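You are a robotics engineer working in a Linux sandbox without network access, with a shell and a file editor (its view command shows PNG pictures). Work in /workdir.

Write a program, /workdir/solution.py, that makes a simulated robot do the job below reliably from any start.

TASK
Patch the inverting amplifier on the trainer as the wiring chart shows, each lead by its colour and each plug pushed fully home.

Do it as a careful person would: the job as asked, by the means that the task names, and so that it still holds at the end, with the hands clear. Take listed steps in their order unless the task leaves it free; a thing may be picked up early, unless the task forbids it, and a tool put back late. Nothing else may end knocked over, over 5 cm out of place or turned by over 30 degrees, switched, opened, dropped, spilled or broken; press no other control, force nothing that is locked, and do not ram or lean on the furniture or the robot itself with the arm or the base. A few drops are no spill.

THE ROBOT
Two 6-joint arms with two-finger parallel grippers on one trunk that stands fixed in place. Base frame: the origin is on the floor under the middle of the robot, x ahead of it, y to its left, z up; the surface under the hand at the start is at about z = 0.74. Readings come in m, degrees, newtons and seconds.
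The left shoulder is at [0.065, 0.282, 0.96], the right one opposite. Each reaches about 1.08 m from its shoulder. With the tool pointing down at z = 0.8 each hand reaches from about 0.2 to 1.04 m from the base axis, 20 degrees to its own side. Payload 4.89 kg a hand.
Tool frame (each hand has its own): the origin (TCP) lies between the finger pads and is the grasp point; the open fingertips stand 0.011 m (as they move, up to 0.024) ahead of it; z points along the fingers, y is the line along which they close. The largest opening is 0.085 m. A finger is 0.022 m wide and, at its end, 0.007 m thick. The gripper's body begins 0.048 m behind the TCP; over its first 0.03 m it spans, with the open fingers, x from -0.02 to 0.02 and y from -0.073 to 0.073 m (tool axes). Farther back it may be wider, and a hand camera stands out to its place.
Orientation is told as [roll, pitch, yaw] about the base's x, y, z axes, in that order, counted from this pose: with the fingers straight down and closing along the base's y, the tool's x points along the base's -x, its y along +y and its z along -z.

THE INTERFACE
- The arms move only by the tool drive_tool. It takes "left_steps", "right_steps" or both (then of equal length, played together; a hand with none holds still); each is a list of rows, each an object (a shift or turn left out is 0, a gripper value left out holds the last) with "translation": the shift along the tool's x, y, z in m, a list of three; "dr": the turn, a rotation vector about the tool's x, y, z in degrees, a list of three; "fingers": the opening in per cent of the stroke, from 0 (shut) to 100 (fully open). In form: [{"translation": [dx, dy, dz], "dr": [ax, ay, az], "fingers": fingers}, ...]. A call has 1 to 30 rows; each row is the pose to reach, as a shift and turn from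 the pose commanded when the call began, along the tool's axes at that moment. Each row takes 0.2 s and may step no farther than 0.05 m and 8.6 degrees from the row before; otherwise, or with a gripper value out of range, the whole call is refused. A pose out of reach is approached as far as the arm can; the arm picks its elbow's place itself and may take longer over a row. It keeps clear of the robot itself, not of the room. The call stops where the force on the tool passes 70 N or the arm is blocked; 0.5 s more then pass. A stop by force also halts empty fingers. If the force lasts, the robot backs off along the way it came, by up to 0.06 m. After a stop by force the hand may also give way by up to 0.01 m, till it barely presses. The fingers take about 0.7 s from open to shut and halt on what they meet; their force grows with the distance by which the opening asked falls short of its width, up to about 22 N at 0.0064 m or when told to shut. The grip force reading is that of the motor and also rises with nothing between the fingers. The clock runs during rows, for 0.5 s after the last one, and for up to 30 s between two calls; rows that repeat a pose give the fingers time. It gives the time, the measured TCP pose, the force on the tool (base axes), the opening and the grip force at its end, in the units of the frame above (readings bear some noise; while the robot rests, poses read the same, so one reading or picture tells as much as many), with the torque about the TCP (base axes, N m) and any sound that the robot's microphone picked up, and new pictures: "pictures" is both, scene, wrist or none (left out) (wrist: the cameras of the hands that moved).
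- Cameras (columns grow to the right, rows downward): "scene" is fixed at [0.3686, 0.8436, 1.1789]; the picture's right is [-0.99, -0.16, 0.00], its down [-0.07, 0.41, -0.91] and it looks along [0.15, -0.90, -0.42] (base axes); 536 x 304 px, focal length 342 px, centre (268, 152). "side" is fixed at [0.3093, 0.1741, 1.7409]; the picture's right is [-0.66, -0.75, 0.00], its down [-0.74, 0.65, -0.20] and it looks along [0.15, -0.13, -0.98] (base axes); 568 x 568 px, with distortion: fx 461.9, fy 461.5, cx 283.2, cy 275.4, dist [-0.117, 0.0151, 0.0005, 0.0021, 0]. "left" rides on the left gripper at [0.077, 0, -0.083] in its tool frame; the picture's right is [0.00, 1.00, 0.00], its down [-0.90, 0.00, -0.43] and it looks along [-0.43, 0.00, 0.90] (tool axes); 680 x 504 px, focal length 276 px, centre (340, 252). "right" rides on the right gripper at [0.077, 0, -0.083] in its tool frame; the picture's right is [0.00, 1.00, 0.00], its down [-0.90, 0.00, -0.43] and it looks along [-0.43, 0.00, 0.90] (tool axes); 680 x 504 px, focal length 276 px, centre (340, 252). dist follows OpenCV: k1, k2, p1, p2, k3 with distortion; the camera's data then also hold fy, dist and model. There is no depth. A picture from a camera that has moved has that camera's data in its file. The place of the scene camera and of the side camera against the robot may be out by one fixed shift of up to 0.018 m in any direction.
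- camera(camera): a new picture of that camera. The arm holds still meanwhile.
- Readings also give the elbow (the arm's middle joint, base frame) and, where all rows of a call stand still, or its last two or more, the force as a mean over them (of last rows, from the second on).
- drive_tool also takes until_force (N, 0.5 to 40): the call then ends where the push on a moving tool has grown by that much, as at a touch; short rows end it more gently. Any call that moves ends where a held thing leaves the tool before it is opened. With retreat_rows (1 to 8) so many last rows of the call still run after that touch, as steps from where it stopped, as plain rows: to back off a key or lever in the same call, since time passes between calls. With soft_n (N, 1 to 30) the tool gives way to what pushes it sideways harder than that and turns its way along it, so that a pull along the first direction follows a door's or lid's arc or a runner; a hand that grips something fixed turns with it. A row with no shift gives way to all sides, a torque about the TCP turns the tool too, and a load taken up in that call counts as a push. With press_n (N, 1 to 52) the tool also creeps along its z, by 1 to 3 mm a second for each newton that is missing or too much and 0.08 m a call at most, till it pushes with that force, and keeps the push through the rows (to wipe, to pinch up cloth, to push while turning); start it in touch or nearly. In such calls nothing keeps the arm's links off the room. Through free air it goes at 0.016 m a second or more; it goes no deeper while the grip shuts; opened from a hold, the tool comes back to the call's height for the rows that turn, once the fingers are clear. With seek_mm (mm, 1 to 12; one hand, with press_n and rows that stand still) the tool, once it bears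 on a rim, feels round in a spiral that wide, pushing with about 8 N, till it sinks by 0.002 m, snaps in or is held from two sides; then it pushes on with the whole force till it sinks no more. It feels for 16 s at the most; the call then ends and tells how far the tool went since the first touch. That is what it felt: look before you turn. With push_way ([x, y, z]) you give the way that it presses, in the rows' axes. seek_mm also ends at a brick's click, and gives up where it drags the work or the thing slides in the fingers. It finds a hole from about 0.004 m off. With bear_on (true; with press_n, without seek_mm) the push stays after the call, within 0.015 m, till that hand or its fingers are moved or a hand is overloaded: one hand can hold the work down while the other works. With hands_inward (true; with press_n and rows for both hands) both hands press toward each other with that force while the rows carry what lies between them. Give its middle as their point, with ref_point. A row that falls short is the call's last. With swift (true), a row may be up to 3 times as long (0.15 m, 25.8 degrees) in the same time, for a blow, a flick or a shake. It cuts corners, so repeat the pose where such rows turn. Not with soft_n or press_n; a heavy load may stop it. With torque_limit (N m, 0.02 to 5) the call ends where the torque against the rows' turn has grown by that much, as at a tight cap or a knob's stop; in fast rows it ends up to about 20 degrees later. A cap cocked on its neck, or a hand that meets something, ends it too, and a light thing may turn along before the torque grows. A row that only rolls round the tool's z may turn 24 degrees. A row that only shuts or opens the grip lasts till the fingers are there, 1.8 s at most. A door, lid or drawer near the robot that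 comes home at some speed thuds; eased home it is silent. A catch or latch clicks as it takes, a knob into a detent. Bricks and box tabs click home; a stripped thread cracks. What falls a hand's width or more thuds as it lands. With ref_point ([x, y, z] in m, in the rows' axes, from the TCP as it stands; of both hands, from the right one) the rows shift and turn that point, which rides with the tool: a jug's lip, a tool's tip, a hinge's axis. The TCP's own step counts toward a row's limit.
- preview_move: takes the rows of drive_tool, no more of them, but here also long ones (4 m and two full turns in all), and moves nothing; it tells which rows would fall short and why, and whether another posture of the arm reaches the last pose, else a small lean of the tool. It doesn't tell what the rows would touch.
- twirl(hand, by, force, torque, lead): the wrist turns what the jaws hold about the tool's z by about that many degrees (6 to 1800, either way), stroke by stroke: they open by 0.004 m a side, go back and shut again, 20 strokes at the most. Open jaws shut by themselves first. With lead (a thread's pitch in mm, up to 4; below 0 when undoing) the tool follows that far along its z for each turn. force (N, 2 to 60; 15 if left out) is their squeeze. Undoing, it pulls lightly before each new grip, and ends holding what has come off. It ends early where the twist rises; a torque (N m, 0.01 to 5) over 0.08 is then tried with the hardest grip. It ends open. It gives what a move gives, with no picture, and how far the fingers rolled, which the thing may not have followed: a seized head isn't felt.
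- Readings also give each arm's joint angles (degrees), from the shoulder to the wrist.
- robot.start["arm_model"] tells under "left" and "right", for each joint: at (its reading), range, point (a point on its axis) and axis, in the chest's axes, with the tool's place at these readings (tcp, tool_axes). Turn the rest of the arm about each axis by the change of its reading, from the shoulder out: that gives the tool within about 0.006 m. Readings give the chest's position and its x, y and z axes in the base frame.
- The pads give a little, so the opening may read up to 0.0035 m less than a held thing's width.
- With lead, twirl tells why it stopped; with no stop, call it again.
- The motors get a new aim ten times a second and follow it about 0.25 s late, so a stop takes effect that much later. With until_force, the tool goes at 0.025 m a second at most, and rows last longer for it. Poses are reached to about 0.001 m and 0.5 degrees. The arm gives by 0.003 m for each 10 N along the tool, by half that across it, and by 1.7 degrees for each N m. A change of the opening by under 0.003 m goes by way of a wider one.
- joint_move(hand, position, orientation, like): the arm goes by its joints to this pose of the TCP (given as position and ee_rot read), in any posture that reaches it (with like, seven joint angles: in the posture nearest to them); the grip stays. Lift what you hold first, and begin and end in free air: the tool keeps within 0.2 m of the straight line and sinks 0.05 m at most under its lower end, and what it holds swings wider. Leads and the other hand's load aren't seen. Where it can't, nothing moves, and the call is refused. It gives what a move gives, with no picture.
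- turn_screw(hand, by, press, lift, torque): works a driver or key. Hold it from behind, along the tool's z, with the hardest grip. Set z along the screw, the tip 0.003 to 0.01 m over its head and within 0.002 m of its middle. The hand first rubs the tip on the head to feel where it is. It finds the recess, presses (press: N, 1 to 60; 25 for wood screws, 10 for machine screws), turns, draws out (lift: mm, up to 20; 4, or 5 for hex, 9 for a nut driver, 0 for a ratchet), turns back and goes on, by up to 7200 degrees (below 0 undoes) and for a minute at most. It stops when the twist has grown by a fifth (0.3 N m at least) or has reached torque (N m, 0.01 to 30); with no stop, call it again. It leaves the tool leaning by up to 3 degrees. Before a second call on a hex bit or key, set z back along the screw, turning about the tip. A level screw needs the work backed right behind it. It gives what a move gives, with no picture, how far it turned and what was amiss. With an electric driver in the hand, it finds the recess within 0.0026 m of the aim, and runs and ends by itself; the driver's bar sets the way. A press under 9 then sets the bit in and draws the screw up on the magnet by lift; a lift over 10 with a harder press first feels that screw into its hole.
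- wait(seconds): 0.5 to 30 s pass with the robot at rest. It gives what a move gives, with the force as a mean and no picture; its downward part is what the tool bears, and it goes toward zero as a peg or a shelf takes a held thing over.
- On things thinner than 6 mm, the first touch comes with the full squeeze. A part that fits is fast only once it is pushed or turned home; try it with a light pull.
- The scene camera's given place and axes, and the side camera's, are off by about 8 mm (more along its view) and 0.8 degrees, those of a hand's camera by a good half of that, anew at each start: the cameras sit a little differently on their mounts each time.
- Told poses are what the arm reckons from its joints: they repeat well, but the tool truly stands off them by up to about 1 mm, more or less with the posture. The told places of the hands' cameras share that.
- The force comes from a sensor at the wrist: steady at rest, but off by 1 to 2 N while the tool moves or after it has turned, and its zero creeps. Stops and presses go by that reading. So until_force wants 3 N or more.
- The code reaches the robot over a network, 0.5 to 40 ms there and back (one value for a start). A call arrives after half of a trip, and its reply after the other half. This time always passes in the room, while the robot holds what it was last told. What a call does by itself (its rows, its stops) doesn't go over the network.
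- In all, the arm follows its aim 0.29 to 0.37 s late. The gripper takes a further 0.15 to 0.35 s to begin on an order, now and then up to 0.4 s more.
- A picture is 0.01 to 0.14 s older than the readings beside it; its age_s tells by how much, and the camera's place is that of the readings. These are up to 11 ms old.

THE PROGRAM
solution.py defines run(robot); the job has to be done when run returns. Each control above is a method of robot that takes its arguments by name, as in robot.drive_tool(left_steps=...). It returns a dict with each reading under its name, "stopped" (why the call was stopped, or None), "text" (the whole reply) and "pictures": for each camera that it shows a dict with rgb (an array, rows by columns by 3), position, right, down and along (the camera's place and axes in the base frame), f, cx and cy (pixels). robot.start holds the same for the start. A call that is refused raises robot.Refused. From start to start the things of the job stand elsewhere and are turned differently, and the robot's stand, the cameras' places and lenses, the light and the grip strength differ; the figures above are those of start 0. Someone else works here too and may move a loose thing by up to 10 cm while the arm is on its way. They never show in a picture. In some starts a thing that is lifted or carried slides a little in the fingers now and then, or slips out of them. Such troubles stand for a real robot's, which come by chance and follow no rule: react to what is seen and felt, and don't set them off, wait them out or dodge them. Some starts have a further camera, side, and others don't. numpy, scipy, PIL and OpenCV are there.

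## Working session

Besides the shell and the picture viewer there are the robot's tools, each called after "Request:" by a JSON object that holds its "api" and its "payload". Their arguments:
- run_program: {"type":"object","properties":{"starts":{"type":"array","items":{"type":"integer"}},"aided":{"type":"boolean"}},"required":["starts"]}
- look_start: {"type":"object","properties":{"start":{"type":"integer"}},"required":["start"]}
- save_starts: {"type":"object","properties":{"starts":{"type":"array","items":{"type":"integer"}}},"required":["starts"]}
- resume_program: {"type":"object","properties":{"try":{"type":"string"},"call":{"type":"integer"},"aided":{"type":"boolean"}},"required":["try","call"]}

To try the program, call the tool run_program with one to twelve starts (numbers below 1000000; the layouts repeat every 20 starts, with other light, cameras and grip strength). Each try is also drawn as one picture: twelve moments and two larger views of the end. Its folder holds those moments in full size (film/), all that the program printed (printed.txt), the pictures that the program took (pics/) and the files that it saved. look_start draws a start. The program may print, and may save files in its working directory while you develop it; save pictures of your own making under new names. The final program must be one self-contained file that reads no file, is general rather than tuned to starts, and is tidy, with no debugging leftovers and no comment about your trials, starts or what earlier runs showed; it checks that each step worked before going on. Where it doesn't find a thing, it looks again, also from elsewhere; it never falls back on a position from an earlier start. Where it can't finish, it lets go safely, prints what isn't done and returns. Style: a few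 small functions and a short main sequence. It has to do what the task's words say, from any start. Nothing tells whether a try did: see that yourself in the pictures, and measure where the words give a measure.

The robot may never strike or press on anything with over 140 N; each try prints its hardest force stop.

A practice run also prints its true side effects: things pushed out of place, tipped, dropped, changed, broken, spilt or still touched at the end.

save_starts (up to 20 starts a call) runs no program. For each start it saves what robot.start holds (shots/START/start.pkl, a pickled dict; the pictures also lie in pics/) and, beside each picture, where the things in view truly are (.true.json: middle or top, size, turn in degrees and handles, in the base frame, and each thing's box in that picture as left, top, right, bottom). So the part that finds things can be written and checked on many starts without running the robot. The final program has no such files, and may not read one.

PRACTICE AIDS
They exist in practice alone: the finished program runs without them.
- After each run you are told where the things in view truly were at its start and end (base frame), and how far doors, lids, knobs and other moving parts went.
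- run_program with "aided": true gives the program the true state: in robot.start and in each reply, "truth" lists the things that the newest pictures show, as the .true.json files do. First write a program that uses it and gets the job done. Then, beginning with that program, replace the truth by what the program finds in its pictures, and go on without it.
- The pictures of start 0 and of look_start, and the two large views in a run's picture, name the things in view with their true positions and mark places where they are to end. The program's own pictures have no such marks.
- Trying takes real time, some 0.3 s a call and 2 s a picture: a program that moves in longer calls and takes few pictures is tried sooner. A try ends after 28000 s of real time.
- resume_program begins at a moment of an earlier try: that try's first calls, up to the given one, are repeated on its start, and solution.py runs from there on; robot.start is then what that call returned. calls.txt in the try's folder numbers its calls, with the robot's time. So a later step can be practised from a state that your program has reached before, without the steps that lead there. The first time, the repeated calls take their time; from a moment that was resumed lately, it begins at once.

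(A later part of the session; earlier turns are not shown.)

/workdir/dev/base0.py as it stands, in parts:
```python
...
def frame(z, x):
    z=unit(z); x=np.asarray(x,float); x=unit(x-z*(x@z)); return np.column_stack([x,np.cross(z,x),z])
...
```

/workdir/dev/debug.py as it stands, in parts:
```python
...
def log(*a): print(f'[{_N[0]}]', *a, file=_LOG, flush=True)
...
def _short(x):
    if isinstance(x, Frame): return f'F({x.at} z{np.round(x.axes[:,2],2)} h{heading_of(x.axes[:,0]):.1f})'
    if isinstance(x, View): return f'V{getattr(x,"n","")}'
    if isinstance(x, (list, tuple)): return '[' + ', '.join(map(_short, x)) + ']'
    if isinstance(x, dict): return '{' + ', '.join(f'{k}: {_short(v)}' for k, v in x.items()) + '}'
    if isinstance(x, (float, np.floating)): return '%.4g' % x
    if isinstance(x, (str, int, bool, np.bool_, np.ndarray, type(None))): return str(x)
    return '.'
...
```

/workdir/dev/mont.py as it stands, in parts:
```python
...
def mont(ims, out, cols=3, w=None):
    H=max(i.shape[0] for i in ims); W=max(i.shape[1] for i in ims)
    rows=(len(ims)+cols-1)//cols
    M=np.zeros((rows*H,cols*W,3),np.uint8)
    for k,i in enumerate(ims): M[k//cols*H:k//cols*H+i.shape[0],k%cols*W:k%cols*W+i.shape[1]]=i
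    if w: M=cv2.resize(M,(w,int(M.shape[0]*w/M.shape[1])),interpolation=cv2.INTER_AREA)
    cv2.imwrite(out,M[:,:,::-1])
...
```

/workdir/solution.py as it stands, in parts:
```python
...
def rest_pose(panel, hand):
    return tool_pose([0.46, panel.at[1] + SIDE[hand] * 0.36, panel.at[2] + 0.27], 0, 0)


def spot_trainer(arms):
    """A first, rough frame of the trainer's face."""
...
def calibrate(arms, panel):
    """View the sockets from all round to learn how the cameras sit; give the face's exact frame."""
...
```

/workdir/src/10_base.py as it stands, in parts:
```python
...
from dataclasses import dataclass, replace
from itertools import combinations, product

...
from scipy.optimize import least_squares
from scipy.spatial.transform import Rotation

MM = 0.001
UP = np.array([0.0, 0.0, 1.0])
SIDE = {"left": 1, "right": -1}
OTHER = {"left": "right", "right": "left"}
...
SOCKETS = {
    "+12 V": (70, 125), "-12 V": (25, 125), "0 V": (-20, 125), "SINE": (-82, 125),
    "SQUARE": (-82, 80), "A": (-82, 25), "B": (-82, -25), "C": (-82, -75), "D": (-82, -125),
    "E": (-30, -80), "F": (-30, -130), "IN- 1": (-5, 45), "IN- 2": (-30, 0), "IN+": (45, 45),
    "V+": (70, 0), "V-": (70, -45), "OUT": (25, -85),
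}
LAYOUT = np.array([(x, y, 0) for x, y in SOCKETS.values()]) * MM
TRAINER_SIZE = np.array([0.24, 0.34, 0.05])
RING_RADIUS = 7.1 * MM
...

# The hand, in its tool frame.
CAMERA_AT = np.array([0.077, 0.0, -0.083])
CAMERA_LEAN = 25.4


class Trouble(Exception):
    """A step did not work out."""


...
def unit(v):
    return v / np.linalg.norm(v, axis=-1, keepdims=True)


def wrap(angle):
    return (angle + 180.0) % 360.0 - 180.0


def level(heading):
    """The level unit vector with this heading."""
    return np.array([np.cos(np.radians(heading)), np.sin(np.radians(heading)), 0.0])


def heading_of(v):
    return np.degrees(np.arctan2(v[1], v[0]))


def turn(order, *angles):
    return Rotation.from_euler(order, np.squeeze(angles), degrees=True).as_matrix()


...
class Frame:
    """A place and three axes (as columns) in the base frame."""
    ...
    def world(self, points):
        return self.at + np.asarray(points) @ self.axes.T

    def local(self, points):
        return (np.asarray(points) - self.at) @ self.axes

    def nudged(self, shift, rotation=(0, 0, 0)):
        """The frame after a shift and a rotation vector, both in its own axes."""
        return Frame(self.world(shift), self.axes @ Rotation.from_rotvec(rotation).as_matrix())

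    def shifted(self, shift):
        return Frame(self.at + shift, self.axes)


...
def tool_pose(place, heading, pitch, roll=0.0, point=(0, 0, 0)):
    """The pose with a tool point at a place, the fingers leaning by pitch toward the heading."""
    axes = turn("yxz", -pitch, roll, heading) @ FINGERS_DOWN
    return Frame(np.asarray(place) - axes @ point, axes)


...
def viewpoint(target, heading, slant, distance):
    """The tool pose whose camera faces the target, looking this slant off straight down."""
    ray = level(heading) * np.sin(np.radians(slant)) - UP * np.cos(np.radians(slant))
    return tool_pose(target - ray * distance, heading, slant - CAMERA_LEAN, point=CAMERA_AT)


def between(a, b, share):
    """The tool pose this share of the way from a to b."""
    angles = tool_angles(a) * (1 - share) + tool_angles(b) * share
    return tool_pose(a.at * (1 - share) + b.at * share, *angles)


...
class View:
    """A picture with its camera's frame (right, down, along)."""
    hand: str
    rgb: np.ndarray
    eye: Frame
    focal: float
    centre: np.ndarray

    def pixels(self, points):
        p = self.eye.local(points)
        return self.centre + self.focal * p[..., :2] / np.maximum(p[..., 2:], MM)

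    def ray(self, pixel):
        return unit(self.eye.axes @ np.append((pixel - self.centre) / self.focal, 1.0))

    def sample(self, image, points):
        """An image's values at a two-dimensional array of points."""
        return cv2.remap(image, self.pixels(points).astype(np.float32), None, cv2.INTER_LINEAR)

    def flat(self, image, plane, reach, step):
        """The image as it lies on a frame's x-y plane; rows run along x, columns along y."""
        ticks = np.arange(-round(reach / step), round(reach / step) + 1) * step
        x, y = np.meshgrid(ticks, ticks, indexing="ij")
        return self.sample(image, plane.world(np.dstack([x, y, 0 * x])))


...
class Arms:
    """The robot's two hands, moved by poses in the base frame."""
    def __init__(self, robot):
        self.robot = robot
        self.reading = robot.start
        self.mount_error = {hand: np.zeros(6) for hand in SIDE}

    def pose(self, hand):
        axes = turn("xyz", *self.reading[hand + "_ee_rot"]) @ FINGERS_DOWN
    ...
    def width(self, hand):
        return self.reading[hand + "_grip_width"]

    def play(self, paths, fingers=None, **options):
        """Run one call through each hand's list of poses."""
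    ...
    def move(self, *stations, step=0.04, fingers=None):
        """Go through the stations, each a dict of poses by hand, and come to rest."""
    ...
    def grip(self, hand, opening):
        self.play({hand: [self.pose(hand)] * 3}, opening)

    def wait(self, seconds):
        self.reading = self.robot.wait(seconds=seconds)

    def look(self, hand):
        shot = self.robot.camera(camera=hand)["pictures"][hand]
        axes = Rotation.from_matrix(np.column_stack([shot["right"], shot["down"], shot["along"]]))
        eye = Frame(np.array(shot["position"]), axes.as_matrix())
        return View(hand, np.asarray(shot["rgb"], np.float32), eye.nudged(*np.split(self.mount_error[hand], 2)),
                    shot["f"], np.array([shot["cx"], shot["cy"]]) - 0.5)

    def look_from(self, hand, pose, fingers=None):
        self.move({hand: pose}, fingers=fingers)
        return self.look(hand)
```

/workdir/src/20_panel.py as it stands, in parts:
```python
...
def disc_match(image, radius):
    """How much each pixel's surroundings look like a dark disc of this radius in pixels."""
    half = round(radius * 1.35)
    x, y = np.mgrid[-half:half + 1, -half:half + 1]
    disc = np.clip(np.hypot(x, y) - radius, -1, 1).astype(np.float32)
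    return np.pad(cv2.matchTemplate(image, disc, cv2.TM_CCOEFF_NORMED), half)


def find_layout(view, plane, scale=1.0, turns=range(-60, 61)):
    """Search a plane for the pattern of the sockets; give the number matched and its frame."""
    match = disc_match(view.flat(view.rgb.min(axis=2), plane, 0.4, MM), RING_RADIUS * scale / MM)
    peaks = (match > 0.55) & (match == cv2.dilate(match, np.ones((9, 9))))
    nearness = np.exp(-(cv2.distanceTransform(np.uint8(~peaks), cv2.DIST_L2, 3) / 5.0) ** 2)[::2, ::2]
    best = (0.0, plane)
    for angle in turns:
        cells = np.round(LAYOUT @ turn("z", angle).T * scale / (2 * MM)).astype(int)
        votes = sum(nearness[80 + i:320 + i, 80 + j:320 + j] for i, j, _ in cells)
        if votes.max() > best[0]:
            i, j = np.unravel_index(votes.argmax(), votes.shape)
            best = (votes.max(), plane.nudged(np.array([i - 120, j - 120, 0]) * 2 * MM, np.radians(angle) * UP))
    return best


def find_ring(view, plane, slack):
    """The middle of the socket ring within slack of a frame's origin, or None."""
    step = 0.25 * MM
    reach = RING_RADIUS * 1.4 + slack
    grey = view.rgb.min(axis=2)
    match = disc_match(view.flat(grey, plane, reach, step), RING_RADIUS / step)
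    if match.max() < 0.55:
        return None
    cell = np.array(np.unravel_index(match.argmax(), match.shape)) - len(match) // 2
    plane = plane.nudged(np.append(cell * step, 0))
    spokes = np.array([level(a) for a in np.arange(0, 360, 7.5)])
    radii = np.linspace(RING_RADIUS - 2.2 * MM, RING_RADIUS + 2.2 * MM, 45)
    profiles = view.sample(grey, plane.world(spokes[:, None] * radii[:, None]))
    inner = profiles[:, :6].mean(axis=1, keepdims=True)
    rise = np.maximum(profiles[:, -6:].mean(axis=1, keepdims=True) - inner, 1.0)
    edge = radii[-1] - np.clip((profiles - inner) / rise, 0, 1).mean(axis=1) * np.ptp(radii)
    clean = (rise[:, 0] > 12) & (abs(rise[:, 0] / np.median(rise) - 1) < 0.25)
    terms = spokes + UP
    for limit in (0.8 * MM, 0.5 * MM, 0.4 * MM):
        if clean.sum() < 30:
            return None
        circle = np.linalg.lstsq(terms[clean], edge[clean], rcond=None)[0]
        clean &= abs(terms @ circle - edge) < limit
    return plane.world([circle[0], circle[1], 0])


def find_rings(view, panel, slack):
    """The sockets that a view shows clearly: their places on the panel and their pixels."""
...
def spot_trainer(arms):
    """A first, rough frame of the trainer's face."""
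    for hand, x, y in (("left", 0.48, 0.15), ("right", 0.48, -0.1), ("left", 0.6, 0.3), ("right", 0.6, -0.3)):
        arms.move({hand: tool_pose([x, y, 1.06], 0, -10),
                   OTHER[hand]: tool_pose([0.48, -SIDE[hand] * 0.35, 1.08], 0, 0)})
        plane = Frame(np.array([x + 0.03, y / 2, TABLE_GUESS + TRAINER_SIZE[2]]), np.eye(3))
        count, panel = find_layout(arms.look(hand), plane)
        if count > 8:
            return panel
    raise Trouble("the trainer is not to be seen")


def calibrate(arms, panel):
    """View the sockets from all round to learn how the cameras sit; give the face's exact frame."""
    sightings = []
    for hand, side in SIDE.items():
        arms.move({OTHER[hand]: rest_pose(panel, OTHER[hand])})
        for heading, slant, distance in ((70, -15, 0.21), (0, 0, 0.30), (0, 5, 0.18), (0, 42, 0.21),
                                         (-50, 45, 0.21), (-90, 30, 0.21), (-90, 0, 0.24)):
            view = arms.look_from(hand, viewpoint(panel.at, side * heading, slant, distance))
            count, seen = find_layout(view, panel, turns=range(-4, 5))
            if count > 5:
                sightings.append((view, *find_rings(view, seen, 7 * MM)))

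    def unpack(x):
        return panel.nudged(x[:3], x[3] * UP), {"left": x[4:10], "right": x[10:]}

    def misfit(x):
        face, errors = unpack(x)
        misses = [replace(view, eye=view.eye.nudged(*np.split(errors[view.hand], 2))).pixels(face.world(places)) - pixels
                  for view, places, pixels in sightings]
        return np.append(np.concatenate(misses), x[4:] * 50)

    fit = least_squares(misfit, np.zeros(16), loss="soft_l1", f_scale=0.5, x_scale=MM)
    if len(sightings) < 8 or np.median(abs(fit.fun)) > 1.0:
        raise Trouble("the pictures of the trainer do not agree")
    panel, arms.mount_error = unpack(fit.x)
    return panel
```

```bash
cd /workdir; python - <<'EOF'
s=open('src/10_base.py').read()
s=s.replace('''# The hand, in its tool frame.
CAMERA_AT = np.array([0.077, 0.0, -0.083])
CAMERA_LEAN = 25.4
''','''# The chart: a leaning sheet with a drawing of the trainer's face; its box is told from the drawing's middle.
CHART_LEAN = 60.0
CHART_SCALE = 0.94
CHART_HEIGHT = 0.118
CHART_BOX = ((-0.14, -0.262, -0.03), (0.168, 0.162, 0.002))

# The leads, in the order of the chart's list, with their hues in degrees.
HUES = {"red": 3, "blue": 225, "black": None, "yellow": 47, "green": 138, "orange": 23, "purple": 270}

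# A plug, measured from the middle of its body.
BODY_HALF = 13 * MM
BODY_THICK = 10 * MM
PIN_LENGTH = 16 * MM

# The hand, in its tool frame.
CAMERA_AT = np.array([0.077, 0.0, -0.083])
CAMERA_LEAN = 10.0
''')
s=s.replace('''        self.mount_error = {hand: np.zeros(6) for hand in SIDE}
''','''        self.mount_error = {hand: np.zeros(6) for hand in SIDE}
        self.white = {hand: np.ones(3) for hand in SIDE}
''')
s=s.replace("np.asarray(shot[\"rgb\"], np.float32), eye","np.float32(shot[\"rgb\"] / self.white[hand]), eye")
s=s.replace('''    def ray(self, pixel):
        return unit(self.eye.axes @ np.append((pixel - self.centre) / self.focal, 1.0))

''','''    def shows(self, points):
        """Whether points lie in the picture and are not behind the camera's own fingers."""
        across, down = np.moveaxis(self.pixels(points) - self.centre, -1, 0)
        return (abs(across) < self.centre[0] - 2) & (down > 2 - self.centre[1]) \\
            & (down < 22 + 0.45 * np.maximum(abs(across) - 80, 0))

''')
open('src/10_base.py','w').write(s)
s=open('src/20_panel.py').read()
a=s.index('def find_layout'); b=s.index('def find_ring(')
s=s[:a]+'''def find_layout(view, plane, scale=1.0, turns=range(-60, 61)):
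    """Search for the pattern of the sockets on a plane that may be shifted and turned on the table.

    Gives about how many of them were matched, and the pattern's frame.
    """
    match = disc_match(view.flat(view.rgb.min(axis=2), plane, 0.4, MM), RING_RADIUS / MM)
    peaks = np.argwhere((match > 0.55) & (match == cv2.dilate(match, np.ones((9, 9)))))
    rays = plane.world(np.pad(peaks - 400, ((0, 0), (0, 1))) * MM) - view.eye.at
    pattern = scale * LAYOUT @ plane.axes.T
    drops = plane.at[2] + pattern[:, 2:] - view.eye.at[2]
    dots = view.eye.at + rays[:, None] / np.minimum(rays[:, None, 2:], -MM) * drops
    best = (0.0, plane)
    for angle in turns if len(peaks) else ():
        middles = (dots - pattern @ turn("z", angle).T).reshape(-1, 3)
        gaps, near = KDTree(middles).query(middles, len(LAYOUT))
        weights = np.exp(-(gaps / (6 * MM)) ** 2)
        i = weights.sum(axis=1).argmax()
        if weights[i].sum() > best[0]:
            middle = np.average(middles[near[i]], axis=0, weights=weights[i])
            best = (weights[i].sum(), Frame(middle, turn("z", angle) @ plane.axes))
    return best


'''+s[b:]
s=s.replace('''        for heading, slant, distance in ((70, -15, 0.21), (0, 0, 0.30), (0, 5, 0.18), (0, 42, 0.21),
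                                         (-50, 45, 0.21), (-90, 30, 0.21), (-90, 0, 0.24)):
            view = arms.look_from(hand, viewpoint(panel.at, side * heading, slant, distance))
''','''        for heading, slant, distance in ((70, -25, 0.22), (60, 10, 0.21), (0, -5, 0.30), (0, 5, 0.17), (0, 40, 0.20),
                                         (-50, 42, 0.20), (-95, 30, 0.21), (-95, -10, 0.23)):
            pose = viewpoint(panel.at, side * heading, slant, distance)
            if arm_balls(hand, pose) is None:
                continue
            view = arms.look_from(hand, pose)
''')
s=s.replace("turns=range(-4, 5)","turns=range(-6, 7)")
s=s.replace('''    panel, arms.mount_error = unpack(fit.x)
''','''    panel, arms.mount_error = unpack(fit.x)
    for view, _, _ in sightings:
        face = np.median(view.flat(view.rgb, panel, 0.05, 2 * MM), axis=(0, 1))
        arms.white[view.hand] = face / face[1]
''')
s=s.replace("tool_pose([0.48, -SIDE[hand] * 0.35, 1.08], 0, 0)})","tool_pose([0.48, -SIDE[hand] * 0.35, 1.08], 0, 0)}, fingers=NARROW)")
s=s.replace("    grey = view.rgb.min(axis=2)\n","    grey = view.dimmest\n").replace("view.flat(view.rgb.min(axis=2), plane","view.flat(view.dimmest, plane")
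s+='''def refit_panel(views, panel, slack=4 * MM):
    """The face's frame as these views show it, or None if too few sockets are near their places."""
    sightings = [(view, *find_rings(view, panel, slack)) for view in views]
    if sum(len(places) for _, places, _ in sightings) < 2:
        return None

    def misfit(x):
        face = panel.nudged(x[:3], x[3] * UP)
        misses = [view.pixels(face.world(places)) - pixels for view, places, pixels in sightings]
        return np.append(np.concatenate(misses), x * [200, 200, 800, 100])

    x = least_squares(misfit, np.zeros(4), loss="soft_l1", f_scale=0.7, x_scale=MM).x
    return panel.nudged(x[:3], x[3] * UP)


'''
open('src/20_panel.py','w').write(s)
s=open('src/10_base.py').read()
s=s.replace("from scipy.spatial.transform","from scipy.spatial import KDTree\nfrom scipy.spatial.transform").replace("from itertools","from functools import cached_property\nfrom itertools")
s=s.replace('''    centre: np.ndarray

''','''    centre: np.ndarray

    @cached_property
    def dimmest(self):
        return self.rgb.min(axis=2)

''')
s=s.replace('''CAMERA_LEAN = 10.0
''','''CAMERA_LEAN = 10.0
FINGERTIP = 24 * MM
FINGER_HALF = 11 * MM
NARROW = 24 * MM
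WIDE = 45 * MM
HAND_BALLS = MM * np.array(
    [(0, side * y, z, r) for side in (1, -1) for y, z, r in ((20, -8, 12), (32, -28, 19), (48, -52, 20), (30, -78, 21))]
    + [(82, 0, -97, 20), (55, 0, -112, 12), (-40, 0, -99, 22), (0, 0, -125, 42), (0, 0, -175, 42), (0, 0, -242, 58)])
''')
open('src/10_base.py','w').write(s)
EOF
cat > src/30_plugs.py <<'EOF'
# ---------------------------------------------------------------- colours, chart and plugs

def colour_mask(view, colour):
    """How much of each pixel, from 0 to 1, has a lead's colour."""
    hue, saturation, value = cv2.split(cv2.cvtColor(cv2.GaussianBlur(view.rgb, None, 0.6), cv2.COLOR_RGB2HSV))
    if HUES[colour] is None:
        ground = cv2.morphologyEx(cv2.medianBlur(view.dimmest, 5), cv2.MORPH_OPEN, np.ones((9, 9)))
        ground = cv2.morphologyEx(ground, cv2.MORPH_CLOSE, np.ones((35, 35)))
        return np.clip((0.82 - value / (ground + 1)) / 0.3, 0, 1) * np.clip((0.45 - saturation) / 0.15, 0, 1)
    likeness = np.clip((12 - abs(wrap(hue - HUES[colour]))) / 5, 0, 1)
    return likeness * np.clip((saturation - 0.15) / 0.35, 0, 1) * np.clip((saturation * value - 6) / 10, 0, 1)


def chart_wiring(view, chart):
    """For each colour the two sockets that the chart marks with a solid dot of it, or None if in doubt."""
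    names = list(SOCKETS)
    rings = np.array([[level(a) * radius for a in range(0, 360, 45)] for radius in (0.7 * MM, 4 * MM)])
    spots = chart.world(CHART_SCALE * LAYOUT[:, None] + rings.reshape(-1, 3))
    core, rim = view.sample(view.rgb.max(axis=2), spots).reshape(-1, 2, 8).mean(axis=2).T
    wiring = {}
    for colour in HUES:
        painted = view.sample(colour_mask(view, colour), spots).mean(axis=1) > 0.7
        solid = (core > 0.85 * rim) | (HUES[colour] is None)
        wiring[colour] = [names[i] for i in np.flatnonzero(painted & solid)]
    return wiring if all(len(ends) == 2 for ends in wiring.values()) and view.shows(spots).all() else None


def plug_patches(view, mask, middles, pins, step):
    """What a view shows round supposed plugs, what it should show there, and which of it counts."""
    along, across = np.meshgrid(np.arange(-36, 36.1, step), np.arange(-12, 12.1, step), indexing="ij")
    along, across = along.ravel(), across.ravel()
    sight = middles - view.eye.at
    normals = np.cross(pins, unit(sight)) + 1e-9
    sine = np.maximum(np.linalg.norm(normals, axis=-1, keepdims=True), 0.25)
    points = middles[:, None] + MM * (along[:, None] * pins[:, None] + across[:, None] * unit(normals)[:, None])
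    blur = np.linalg.norm(sight, axis=-1, keepdims=True) / view.focal / MM
    bulge = 4 * np.sqrt(np.maximum(1 - sine ** 2, 0))
    body = np.minimum(5.9 - abs(across), (BODY_HALF / MM - abs(along)) * sine + bulge)
    tail = np.interp(along, [-24, -22, -13, 0, 1], [1.9, 2.7, 3.6, 3.6, -9]) - abs(across)
    expected = 0.5 + 0.5 * np.tanh(np.maximum(body, tail) / blur)
    metal = (body < -1) & (along > 0) & (along < 31) & (abs(across) < 3)
    return view.sample(mask, points), expected, view.shows(points) * np.where(metal, 0.4, 1.0)


def plug_misfit(views, masks, middles, pins, step):
    """For each supposed plug the differences from its outline; their squares sum to 1 where nothing is seen."""
    parts = []
    for view, mask in zip(views, masks):
        seen, expected, weight = plug_patches(view, mask, middles, pins, step)
        miss = np.where(weight > 0, (seen - expected) * weight, 0.6 * expected)
        parts.append(miss / np.linalg.norm(expected, axis=-1, keepdims=True))
    return np.concatenate(parts, axis=-1) / np.sqrt(len(views))


@dataclass(frozen=True, eq=False)
class Plug:
    """The middle of a plug's body, the way its pin points, and how badly the pictures fit that."""
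    middle: np.ndarray
    pin: np.ndarray
    doubt: float = 0.0

    @property
    def tip(self):
        return self.middle + self.pin * (BODY_HALF + PIN_LENGTH)


def fit_plug(views, masks, guess, lying=False):
    """Fit a plug's outline to the views; a lying plug keeps its height and stays level."""
    free = np.array([1, 1, not lying])

    def unpack(x):
        return guess.middle + (x[:3] - 10) * free * MM, unit(guess.pin + (x[3:] - 10) * free * 0.05)

    def misfit(x):
        middle, pin = unpack(x)
        return np.append(plug_misfit(views, masks, middle[None], pin[None], 1.0), (x - 10) * 0.003)

    fit = least_squares(misfit, np.full(6, 10.0), diff_step=0.03, jac="3-point", ftol=1e-3, max_nfev=15)
    return Plug(*unpack(fit.x), 2 * fit.cost)


def likely_spots(views, masks, low, high, count):
    """The places in a box where all views show a thick patch of the colour."""
    grid = np.stack(np.meshgrid(*(np.arange(a, b + MM, 4 * MM) for a, b in zip(low, high)), indexing="ij"), axis=-1)
    points = grid.reshape(len(grid), -1, 3)
    least, witnesses = 1.0, 0
    for view, mask in zip(views, masks):
        spread = 5 * MM * view.focal / np.linalg.norm((low + high) / 2 - view.eye.at)
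        shown = view.shows(points)
        least = np.minimum(least, np.where(shown, view.sample(cv2.GaussianBlur(mask, None, spread), points), 0.55))
        witnesses = witnesses + shown
    keep = (least > 0.42) & (witnesses >= min(2, len(views)))
    points, spots = points[keep][np.argsort(-least[keep])], []
    while len(points) and len(spots) < count:
        spots.append(points[0])
        points = points[np.linalg.norm(points - points[0], axis=1) > 18 * MM]
    return spots


def find_plugs(views, colour, low, high, droops=range(-20, 91, 15)):
    """The plugs of a colour within a box, the surest first."""
    masks = [colour_mask(view, colour) for view in views]
    pins = np.array([level(a) * np.cos(np.radians(d)) - UP * np.sin(np.radians(d))
                     for d in droops for a in range(0, 360, 15)])
    fits, plugs = [], []
    for spot in likely_spots(views, masks, np.asarray(low), np.asarray(high), 14):
        doubts = (plug_misfit(views, masks, np.tile(spot, (len(pins), 1)), pins, 3.0) ** 2).sum(axis=1)
        if doubts.min() < 0.8:
            fit = fit_plug(views, masks, Plug(spot, pins[doubts.argmin()]))
            fits += [fit, fit_plug(views, masks, Plug(fit.middle, -fit.pin))] if fit.pin[2] > -0.5 else [fit]
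    for fit in sorted(fits, key=lambda plug: plug.doubt):
        if fit.doubt < 0.4 and all(np.linalg.norm(fit.middle - plug.middle) > 10 * MM for plug in plugs):
            plugs.append(fit)
    return plugs


EOF
cat > src/40_room.py <<'EOF'
# ---------------------------------------------------------------- room for the arms

def arm_balls(hand, pose):
    """Balls (x, y, z, radius) that fill the hand, wrist and forearm at a pose; None if it is out of easy reach."""
    side = SIDE[hand]
    shoulder = np.array([0.06, side * 0.42, 0.96])
    knuckle = pose.world([0, 0, -0.242])
    radius = np.linalg.norm((knuckle - shoulder)[:2])
    if radius < 0.2:
        return None
    swing = heading_of(knuckle - shoulder) + side * np.degrees(np.arcsin(0.134 / radius))
    across = level(swing + 90)
    link = np.cross(pose.axes[:, 2], across)
    inner = knuckle - 0.1 * unit(link)
    wrist = inner + side * 0.134 * across
    reach = np.linalg.norm(wrist - shoulder)
    if not 0.19 < reach < 0.795 or np.linalg.norm(link) < 0.35 or unit(link) @ pose.axes[:, 0] > 0.95:
        return None
    line = (wrist - shoulder) / reach
    foot = (reach ** 2 + 0.425 ** 2 - 0.392 ** 2) / (2 * reach)
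    elbow = shoulder + foot * line + np.sqrt(0.425 ** 2 - foot ** 2) * np.cross(line, across)
    forearm = [(*point, 0.05) for point in np.linspace(wrist, elbow, 6)]
    return np.vstack([np.column_stack([pose.world(HAND_BALLS[:, :3]), HAND_BALLS[:, 3]]),
                      [(*inner, 0.062), (*wrist, 0.062)], forearm])


def box_gap(balls, frame, low, high):
    points = frame.local(balls[:, :3])
    return (np.linalg.norm(points - np.clip(points, low, high), axis=1) - balls[:, 3]).min()


def ball_gap(some, others):
    return (np.linalg.norm(some[:, None, :3] - others[:, :3], axis=2) - some[:, 3:] - others[:, 3]).min()


EOF
cat > dev/t1.py <<'EOF'
import sys,json,time; sys.path.insert(0,'dev'); from tools import *
ims=[]
for s in (3,4,7,8,11,13,14,16,19):
    r=Run(f'006_start{s}'); n=[x for x in r.notes if x[0]=='panel'][0]; P=Frame(n[1],n[2])
    th={}
    for f in glob.glob(f'shots/{s}/pics/*.true.json'):
        for t in json.load(open(f))['things']:
            if 'plug' in t['name']: th[(t['name'].split()[0],tuple(t['centre']))]=t
    W={}
    for i in (2,9):
        v=r.view(i); w=np.median(v.flat(v.rgb,P,0.05,2*MM),axis=(0,1)); W[v.hand]=w/w[1]
    def V(i): v=r.view(i); v.rgb=np.float32(v.rgb/W[v.hand]); return v
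    out=f'{s} '
    for i in (-8,-7):
        v=V(i); c,ch=find_layout(v,Frame(P.world([0.3,0.04,CHART_HEIGHT-0.05]),turn('y',-CHART_LEAN)),CHART_SCALE,range(-40,41,2))
        v.shows=lambda p: np.array(True)
        w=chart_wiring(v,ch); out+=f'chart {c:.1f} {P.local(ch.at)[:2].round(3)} {heading_of(ch.axes[:,0]):.0f} {"ok" if w else None} '
        if w: ww=w
    t=time.time(); out+='\n    '
    for h,idx,cols in (('left',(-6,-4),'blue black yellow orange'),('right',(-5,-3),'red green purple')):
        vs=[V(i) for i in idx]; c=P.at+[0,SIDE[h]*0.3,-0.045]
        for col in cols.split():
            pl=find_plugs(vs,col,c-[0.3,0.2,0],c+[0.3,0.2,0.02])
            out+=col[:3]+':'
            for p in pl:
                cen=p.middle+p.pin*0.003; d=[np.linalg.norm(cen-k[1]) for k in th if k[0]==col]
                out+=f"({p.doubt:.2f} h{wrap(heading_of(p.pin)+SIDE[h]*90):.0f} d{np.degrees(p.pin[2]):.0f}{' e%.1f'%(min(d)*1000) if d else ''})"
            out+=' '
        if h=='left': ims.append(np.dstack([(colour_mask(vs[1],'black')*255).astype('u1')]*3)[80:330,200:560])
    print(out,'%.1fs'%(time.time()-t))
print(ww); mont(ims,'v/m.png',3)
EOF
python dev/t1.py
```

```text
3 chart 13.6 [0.232 0.123] 4 ok chart 14.8 [0.231 0.115] 2 ok 
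    blu:(0.03 h-28 d2 e3.8)(0.14 h-38 d-35 e7.6)(0.28 h-58 d-52 e15.8)(0.35 h-43 d-41 e27.4) bla:(0.14 h-6 d-44 e135.4)(0.20 h-1 d-53 e76.6)(0.20 h-13 d-53 e75.3)(0.20 h-14 d-53 e72.9)(0.21 h-2 d-53 e73.6)(0.22 h-44 d-50 e71.2)(0.26 h-11 d-53 e77.6)(0.31 h-19 d-53 e75.9)(0.32 h-27 d-51 e101.4)(0.32 h-28 d-51 e95.8)(0.37 h0 d2 e7.7)(0.38 h-14 d-54 e14.5) yel:(0.10 h11 d8 e4.7)(0.11 h12 d8 e6.0)(0.17 h-28 d-47 e171.0)(0.27 h-55 d-48 e8.5)(0.34 h-109 d-48 e21.4)(0.35 h-115 d-50 e23.7) ora: red: gre:(0.15 h8 d10 e1.6) pur:(0.03 h15 d1)(0.04 h13 d5)(0.13 h8 d22)(0.32 h108 d-52)(0.32 h111 d-55)(0.39 h62 d-48)  8.4s
4 chart 14.1 [ 0.265 -0.098] 10 ok chart 14.2 [ 0.265 -0.105] 10 None 
    blu: bla:(0.26 h-26 d-49 e179.2)(0.37 h-60 d-53 e256.2) yel:(0.08 h-12 d4 e1.8)(0.08 h-14 d-2 e1.9)(0.16 h-8 d20 e12.4)(0.17 h-19 d-47 e186.2) ora: red: gre: pur:(0.03 h-6 d1)(0.03 h-7 d4)(0.12 h-15 d23)(0.30 h99 d-53)(0.32 h107 d-55)  4.5s
7 chart 14.3 [0.27  0.094] -6 ok chart 15.0 [0.269 0.088] -6 None 
    blu:(0.05 h19 d0 e0.6)(0.36 h-7 d-55 e17.3) bla:(0.16 h-7 d-47 e152.0)(0.20 h21 d-53 e93.9)(0.21 h-24 d-52 e109.3)(0.21 h-25 d-51 e110.2)(0.22 h11 d-53 e99.1)(0.25 h-8 d-53 e120.4)(0.26 h-34 d-50 e128.2)(0.29 h-18 d-51 e167.9)(0.33 h-37 d-50 e136.9)(0.36 h-39 d-49 e143.1)(0.39 h-42 d-48 e158.5) yel:(0.08 h27 d7 e2.1)(0.09 h29 d7 e3.2)(0.16 h-19 d-47 e145.2)(0.37 h-99 d-51 e18.8)(0.39 h-91 d-49 e19.7) ora: red: gre:(0.03 h-6 d3 e1.8) pur:(0.04 h-37 d5)  6.9s
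8 chart 13.4 [0.315 0.083] 12 None chart 14.7 [0.313 0.076] 12 ok 
    blu:(0.05 h-32 d3 e1.1) bla:(0.12 h-4 d-50 e176.3)(0.27 h-35 d-51 e139.5)(0.34 h-33 d-51 e144.9)(0.35 h9 d-53 e115.0)(0.36 h-5 d-53 e127.6)(0.36 h-36 d-51 e128.7)(0.37 h-26 d-53 e195.5)(0.38 h25 d-51 e121.8) yel:(0.11 h14 d6 e4.4)(0.14 h16 d7 e6.2)(0.16 h-29 d-46 e165.7)(0.30 h-29 d-54 e10.1)(0.40 h-116 d-51 e21.5)(0.40 h-122 d-53 e26.8) ora: red: gre: pur:(0.03 h-15 d3)  5.7s
11 chart 13.8 [0.251 0.081] 4 ok chart 14.9 [0.248 0.073] 4 ok 
    blu:(0.05 h5 d2 e1.0) bla:(0.15 h3 d-48 e124.1)(0.21 h-34 d-49 e108.9)(0.22 h10 d-52 e73.7)(0.23 h-40 d-47 e118.6)(0.26 h-32 d-49 e87.1)(0.27 h-36 d-49 e99.9)(0.31 h-43 d-48 e67.2) yel:(0.07 h-26 d5 e3.6)(0.08 h-25 d4 e2.0)(0.14 h-14 d26 e14.2)(0.17 h-6 d-46 e169.6)(0.23 h-59 d-45 e9.0)(0.24 h-54 d-47 e9.6)(0.39 h-108 d-55 e23.9) ora: red: gre:(0.03 h29 d3 e0.9) pur:(0.04 h-15 d4)(0.12 h-24 d21)(0.30 h93 d-50)  5.5s
13 chart 14.6 [ 0.295 -0.052] 4 ok chart 14.6 [ 0.295 -0.058] 6 None 
    blu: bla:(0.17 h4 d-46 e163.3)(0.21 h-18 d-52 e147.2)(0.24 h-33 d-50 e176.0)(0.26 h-38 d-48 e152.8)(0.28 h-7 d-53 e172.5)(0.32 h-43 d-48 e139.2)(0.33 h-4 d-53 e126.4)(0.36 h-19 d-53 e209.8) yel:(0.05 h-17 d4 e1.1)(0.07 h-18 d8 e1.6)(0.17 h-20 d-46 e183.0) ora: red: gre: pur:(0.03 h9 d1)(0.03 h9 d2)(0.12 h2 d20)  5.9s
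14 chart 13.6 [0.326 0.129] -6 ok chart 15.2 [0.324 0.123] -6 ok 
    blu: bla:(0.34 h-43 d-47 e219.4) yel:(0.09 h2 d-2 e1.9)(0.11 h5 d8 e3.6)(0.17 h-22 d-47 e170.1) ora: red: gre: pur:(0.02 h-13 d2)(0.02 h-14 d3)(0.09 h-19 d19)(0.34 h-173 d35)  3.7s
16 chart 13.6 [0.336 0.11 ] -18 None chart 15.5 [0.335 0.104] -18 ok 
    blu:(0.04 h-10 d5 e2.7)(0.04 h-9 d5 e3.1)(0.24 h-29 d-49 e11.9) bla:(0.18 h-33 d-51 e114.8)(0.19 h-13 d-53 e103.5)(0.19 h-12 d-53 e97.5)(0.20 h-35 d-51 e106.6)(0.20 h21 d-51 e96.5)(0.21 h-25 d-51 e107.3)(0.23 h-51 d-49 e126.0)(0.24 h-47 d-49 e130.2)(0.25 h-21 d-52 e147.7)(0.26 h-52 d-49 e119.8)(0.27 h14 d-46 e158.7) yel:(0.08 h-10 d-0 e1.2)(0.10 h-11 d-1 e1.8)(0.13 h-3 d18 e12.2)(0.19 h-30 d-46 e160.0) ora: red: gre: pur:(0.02 h28 d3)  5.8s
19 chart 13.7 [ 0.296 -0.005] 8 ok chart 14.7 [ 0.294 -0.012] 8 ok 
    blu:(0.05 h-5 d5 e2.5)(0.36 h-164 d-55 e18.7) bla:(0.14 h1 d-48 e118.7)(0.22 h18 d-52 e57.8)(0.23 h13 d-52 e52.5)(0.24 h-22 d-52 e67.8)(0.25 h-23 d-52 e61.7)(0.28 h4 d-53 e69.9)(0.31 h-19 d-51 e122.1)(0.32 h-35 d-50 e82.4)(0.33 h-37 d-50 e88.7)(0.39 h-27 d-49 e132.1) yel:(0.07 h34 d-3 e1.0)(0.07 h37 d5 e3.9)(0.18 h-16 d-46 e150.3)(0.35 h-51 d-54 e11.3)(0.39 h-86 d-49 e22.6) ora: red: gre: pur:(0.03 h-26 d4)(0.05 h-29 d9)(0.30 h79 d-49)(0.37 h90 d-51)  8.5s
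{'red': ['+12 V', 'V+'], 'blue': ['-12 V', 'V-'], 'black': ['0 V', 'IN+'], 'yellow': ['SINE', 'A'], 'green': ['B', 'IN- 1'], 'orange': ['C', 'IN- 2'], 'purple': ['D', 'OUT']}
```

```bash
cd /workdir; python - <<'EOF'
s=open('src/30_plugs.py').read()
a=s.index('def find_plugs')
s=s[:a]+'''def find_plugs(views, colour, middle, reach, lying):
    """The plugs of a colour that lie level, or else hang, within reach of a place; the surest first."""
    masks = [colour_mask(view, colour) for view in views]
    pins = np.array([level(a) for a in range(0, 360, 15)] if lying else [-UP])
    fits, plugs = [], []
    for spot in likely_spots(views, masks, middle - reach, middle + reach, 30):
        doubts = (plug_misfit(views, masks, np.tile(spot, (len(pins), 1)), pins, 2.0) ** 2).sum(axis=1)
        if doubts.min() < 0.7:
            fits.append(fit_plug(views, masks, Plug(spot, pins[doubts.argmin()]), lying))
            if lying:
                fits.append(fit_plug(views, masks, Plug(fits[-1].middle, -fits[-1].pin), lying))
    for fit in sorted(fits, key=lambda plug: plug.doubt):
        is_new = all(np.linalg.norm(fit.middle - plug.middle) > 10 * MM for plug in plugs)
        if fit.doubt < 0.35 and is_new and (lying or fit.pin[2] < -0.8):
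            plugs.append(fit)
    return plugs


'''
open('src/30_plugs.py','w').write(s)
s=open('src/10_base.py').read()
s=s.replace('''

class Trouble''','''
# A plug is held aslant, so that it can both be taken off the table and be stood upright.
LEAN = 35.0
HELD_PIN = np.array([np.sin(np.radians(LEAN)), 0.0, np.cos(np.radians(LEAN))])
HELD_FACE = np.cross([0, 1, 0], HELD_PIN)
HELD_MIDDLE = 18 * MM * HELD_PIN - 15.5 * MM * HELD_FACE


class Trouble''',1)
open('src/10_base.py','w').write(s)
s=open('dev/debug.py').read()
s=s.replace("    if isinstance(x, View)","    if isinstance(x, Plug): return f'P({x.middle} {np.round(x.pin,3)} d{x.doubt:.2f})'\n    if isinstance(x, View)")
open('dev/debug.py','w').write(s)
EOF
cat > dev/e6.py <<'EOF'
class Job:
    def __init__(self, robot):
        self.arms = Arms(robot)
        self.panel = calibrate(self.arms, spot_trainer(self.arms))
        self.table = self.panel.at[2] - TRAINER_SIZE[2]
        self.held = {}
        self.filled = {}
        self.chart, self.wiring = read_chart(self)

    def socket(self, name):
        return self.panel.world(np.append(SOCKETS[name], 0) * MM)

    def room(self, hand, pose):
        balls = arm_balls(hand, pose)
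        if balls is None:
            return -1.0
        half = TRAINER_SIZE * [0.5, 0.5, 0]
        gaps = [(balls[6:, 2] - balls[6:, 3]).min() - self.table + 0.01,
                box_gap(balls, self.panel, -half - UP, half),
                box_gap(balls, self.chart, *CHART_BOX) - 0.015,
                box_gap(balls, Frame(np.zeros(3), np.eye(3)), (-1, -0.6, 0), (0.17, 0.6, 0.81))]
        if self.filled:
            posts = np.array([(*(self.socket(name) + UP * z), 0.006) for name in self.filled for z in (0.01, 0.03, 0.045)])
            gaps.append(ball_gap(balls, posts))
        return min(gaps)


def read_chart(job):
    for hand, y in (("right", 0.03), ("right", -0.1), ("left", 0.15)):
        guess = Frame(job.panel.at + [0.29, y, CHART_HEIGHT - TRAINER_SIZE[2]], turn("y", -CHART_LEAN))
        job.arms.move({hand: viewpoint(guess.at, 0, 48, 0.34), OTHER[hand]: rest_pose(job.panel, OTHER[hand])})
        view = job.arms.look(hand)
        count, chart = find_layout(view, guess, CHART_SCALE, range(-40, 41))
        wiring = chart_wiring(view, chart)
        if count > 9 and wiring:
            return chart, wiring
    raise Trouble("the chart cannot be read")


def table_grip(job, plug, lean):
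    """The tool pose that takes a lying plug with the fingers at this angle to it."""
    behind = 2 * FINGER_HALF * np.sin(np.radians(lean)) + 5 * MM - BODY_HALF
    corner = plug.middle - plug.pin * behind - UP * (BODY_THICK / 2 - 1.2 * MM)
    return tool_pose(corner, heading_of(-plug.pin), lean - 90, point=[-FINGER_HALF, 0, FINGERTIP])


def close_on(job, hand, plug):
    arms = job.arms
    arms.grip(hand, 0)
    if not 8 * MM < arms.width(hand) < 15 * MM:
        raise Trouble('missed')
    pose = arms.pose(hand)
    job.held[hand] = Plug(pose.local(plug.middle) * [1, 0, 1], unit(plug.pin @ pose.axes * [1, 0, 1]))
    arms.look(hand)
    return job.held[hand]


def pick_up(job, colour):
    arms = job.arms
    spots = {hand: job.panel.at + [0, side * 0.28, -0.045] for hand, side in SIDE.items()}
    arms.move({hand: viewpoint(spots[hand], side * 90, -5, 0.36) for hand, side in SIDE.items()}, fingers=NARROW)
    for hand in (['right','left'] if colour in ('red','green','purple') else SIDE):
        plugs = find_plugs([arms.look(hand)], colour, spots[hand], np.array([0.35, 0.2, 0]), True)
        if plugs:
            break
    plug = max(plugs[:2], key=lambda p: job.room(hand, table_grip(job, p, LEAN)))
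    log('room',[job.room(hand, table_grip(job, p, LEAN)) for p in plugs])
    view = arms.look_from(hand, viewpoint(plug.middle, heading_of(-plug.pin), -20, 0.2))
    plug = find_plugs([view], colour, plug.middle, np.array([0.012, 0.012, 0]), True)[0]
    pose = table_grip(job, plug, LEAN)
    arms.move({hand: pose.shifted(UP * 0.05)}, {hand: pose.shifted(UP * 0.015)})
    arms.play({hand: [pose] * 2}, until_force=6)
    close_on(job, hand, plug)
    return hand


def hang_out(job, hand):
    arms = job.arms
    spot = np.array([0.47, np.clip(job.panel.at[1] + SIDE[hand] * 0.28, -0.38, 0.38), job.table + 0.5])
    pose = arms.pose(hand)
    arms.move({hand: pose.shifted(UP * 0.12)}, {hand: Frame(spot - UP * 0.1, pose.axes)}, step=0.02)
    arms.move({hand: tool_pose(spot, -SIDE[hand] * 60, LEAN)})
    return arms.pose(hand).world(job.held[hand].middle) + level(-SIDE[hand] * 60) * 0.035 - UP * 0.28


def take_hanging(job, hand, colour, guess):
    arms = job.arms
    side = SIDE[hand]
    views = []
    for heading in (15, 70):
        arms.move({hand: viewpoint(guess, side * heading, 48, 0.22)}, fingers=NARROW)
        if not views: arms.wait(2)
        views.append(arms.look(hand))
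    plug = find_plugs(views, colour, guess, np.array([0.06, 0.06, 0.05]), False)[0]
    across = unit(np.cross(level(side * 50), plug.pin))
    axes = np.column_stack([plug.pin, across, np.cross(across, plug.pin)]) @ np.array([HELD_PIN, [0, 1, 0], HELD_FACE])
    pose = Frame(plug.middle - axes @ HELD_MIDDLE, axes)
    arms.move({hand: pose.nudged(HELD_FACE * 0.04)}, fingers=WIDE)
    arms.move({hand: pose}, step=0.015)
    arms.look(hand)
    close_on(job, hand, plug)


def upright(job, hand, place, heading):
    held = job.held[hand]
    return tool_pose(place, heading, np.degrees(np.arctan2(held.pin[0], held.pin[2])), point=held.tip)


def plan_sockets(job, colour):
    ends = job.wiring[colour]
    options = {hand: [] for hand in SIDE}
    for hand, name, heading in product(SIDE, ends, range(-110, 31, 10)):
        pose = upright(job, hand, job.socket(name) - UP * PIN_LENGTH, SIDE[hand] * heading)
        room = job.room(hand, pose)
        if room > -0.01:
            options[hand].append((min(room, 0.03) - 1e-4 * abs(heading + 50), name, SIDE[hand] * heading, arm_balls(hand, pose)))
    pairs = [(a, b) for a, b in product(options['left'], options['right']) if a[1] != b[1] and ball_gap(a[3], b[3]) > 0.02]
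    a, b = max(pairs, key=lambda p: p[0][0] + p[1][0])
    log(a[0], b[0])
    return {'left': a[1:3], 'right': b[1:3]}


def insert(job, hand, name, heading):
    arms = job.arms
    arms.move({hand: upright(job, hand, job.socket(name) + UP * 0.02, heading)}, step=0.02)
    view = arms.look(hand); arms.look(OTHER[hand])
    panel = refit_panel([view], job.panel)
    if panel: log('refit', (panel.world(np.append(SOCKETS[name], 0) * MM) - job.socket(name)) * 1000)
    pose = upright(job, hand, job.socket(name) + UP * 0.002, heading)
    arms.move({hand: pose}, step=0.01)
    arms.look(hand)
    arms.play({hand: [arms.pose(hand)] * 2}, press_n=24, seek_mm=5, push_way=(-UP @ pose.axes).tolist())
    log('tip', (arms.pose(hand).world(job.held[hand].tip) - job.socket(name)) * 1000)
    arms.grip(hand, NARROW)
    pose = arms.pose(hand).nudged([0, 0, -0.04])
    arms.move({hand: pose}, step=0.02); arms.look(hand)
    arms.move({hand: pose.nudged([0, 0, -0.1])})
    job.filled[name] = True


TRACE = ['read_chart','find_plugs','pick_up','hang_out','take_hanging','plan_sockets','insert','close_on','calibrate']
def run(robot):
    job = Job(robot); arms = job.arms
    _NOTES.append(('panel',job.panel.at,job.panel.axes,arms.mount_error))
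    for colour in HUES:
        hand = pick_up(job, colour)
        take_hanging(job, OTHER[hand], colour, hang_out(job, hand))
        plan = plan_sockets(job, colour)
        high = {h: upright(job, h, job.socket(n) + UP * 0.17 - level(a) * 0.03, a) for h, (n, a) in plan.items()}
        low = {h: upright(job, h, job.socket(n) + UP * 0.04, a) for h, (n, a) in plan.items()}
        o = OTHER[hand]
        mid = {hand: between(arms.pose(hand), high[hand], 0.4), o: between(arms.pose(o), high[o], 0.6)}
        arms.move(mid, high, low, step=0.03)
        for h, (n, a) in plan.items():
            insert(job, h, n, a)
        arms.move({h: arms.pose(h).shifted(UP * 0.1) for h in SIDE}, {'left': viewpoint(job.panel.at, 0, 15, 0.36), 'right': rest_pose(job.panel, 'right')})
        _STACK.append('done'); arms.look('left'); _STACK.pop()
EOF
cat src/*.py dev/e6.py dev/debug.py > solution.py
```

```text
(no output)
```

Request:
{"api": "run_program", "payload": {"starts": [20], "aided": true}}

```text
start 20: the program ran to its end; ended at 84 s after 52 calls; force stops 0; side effects: tr red lead a is still touched; picture: runs/007_start20/film.png
truly, at the start (base frame, m): red patch lead middle [0.659, -0.286, 0.742]; red patch plug middle [0.651, -0.183, 0.745], turned 87.0 degrees; red patch plug middle [0.691, -0.188, 0.745], turned 85.0 degrees; blue patch lead middle [0.471, 0.384, 0.742]; blue patch plug middle [0.463, 0.282, 0.745], turned 107.0 degrees; blue patch plug middle [0.503, 0.286, 0.745], turned 92.0 degrees; black patch lead middle [0.564, 0.396, 0.742]; black patch plug middle [0.544, 0.295, 0.745], turned 79.0 degrees; black patch plug middle [0.584, 0.295, 0.745], turned 98.0 degrees; yellow patch lead middle [0.38, 0.401, 0.742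]; yellow patch plug middle [0.385, 0.298, 0.745], turned 113.0 degrees; yellow patch plug middle [0.424, 0.308, 0.745], turned 98.0 degrees; green patch lead middle [0.536, -0.281, 0.742]; green patch plug middle [0.495, -0.187, 0.745], turned 93.0 degrees; green patch plug middle [0.534, -0.178, 0.745], turned 110.0 degrees; orange patch lead middle [0.63, 0.384, 0.742]
truly, at the end (base frame, m): red patch lead middle [0.504, -0.2, 1.131]; red patch plug middle [0.48, -0.22, 1.219], turned 59.0 degrees; red patch plug middle [0.5, -0.191, 0.954], turned -118.0 degrees; blue patch lead middle [0.471, 0.384, 0.742]; blue patch plug middle [0.463, 0.282, 0.745], turned 107.0 degrees; blue patch plug middle [0.503, 0.286, 0.745], turned 92.0 degrees; black patch lead middle [0.564, 0.396, 0.742]; black patch plug middle [0.544, 0.295, 0.745], turned 79.0 degrees; black patch plug middle [0.584, 0.295, 0.745], turned 98.0 degrees; yellow patch lead middle [0.38, 0.401, 0.742]; yellow patch plug middle [0.385, 0.298, 0.745], turned 113.0 degrees; yellow patch plug middle [0.424, 0.308, 0.745], turned 98.0 degrees; green patch lead middle [0.534, -0.282, 0.742]; green patch plug middle [0.495, -0.187, 0.745], turned 98.0 degrees; green patch plug middle [0.534, -0.179, 0.745], turned 95.0 degrees; orange patch lead middle [0.63, 0.384, 0.742]
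.process_time() - t)); return r
  File "solution.py", line 621, in take_hanging
    arms.move({hand: viewpoint(guess, side * heading, 48, 0.22)}, fingers=NARROW)
    ~~~~~~~~~^^^^^^^^^^^^^^^^^^^^^^^^^^^^^^^^^^^^^^^^^^^^^^^^^^^^^^^^^^^^^^^^^^^^
  File "solution.py", line 224, in move
    raise Trouble(f"the {hand} hand fell short of its aim")
<run_path>.Trouble: the left hand fell short of its aim
```

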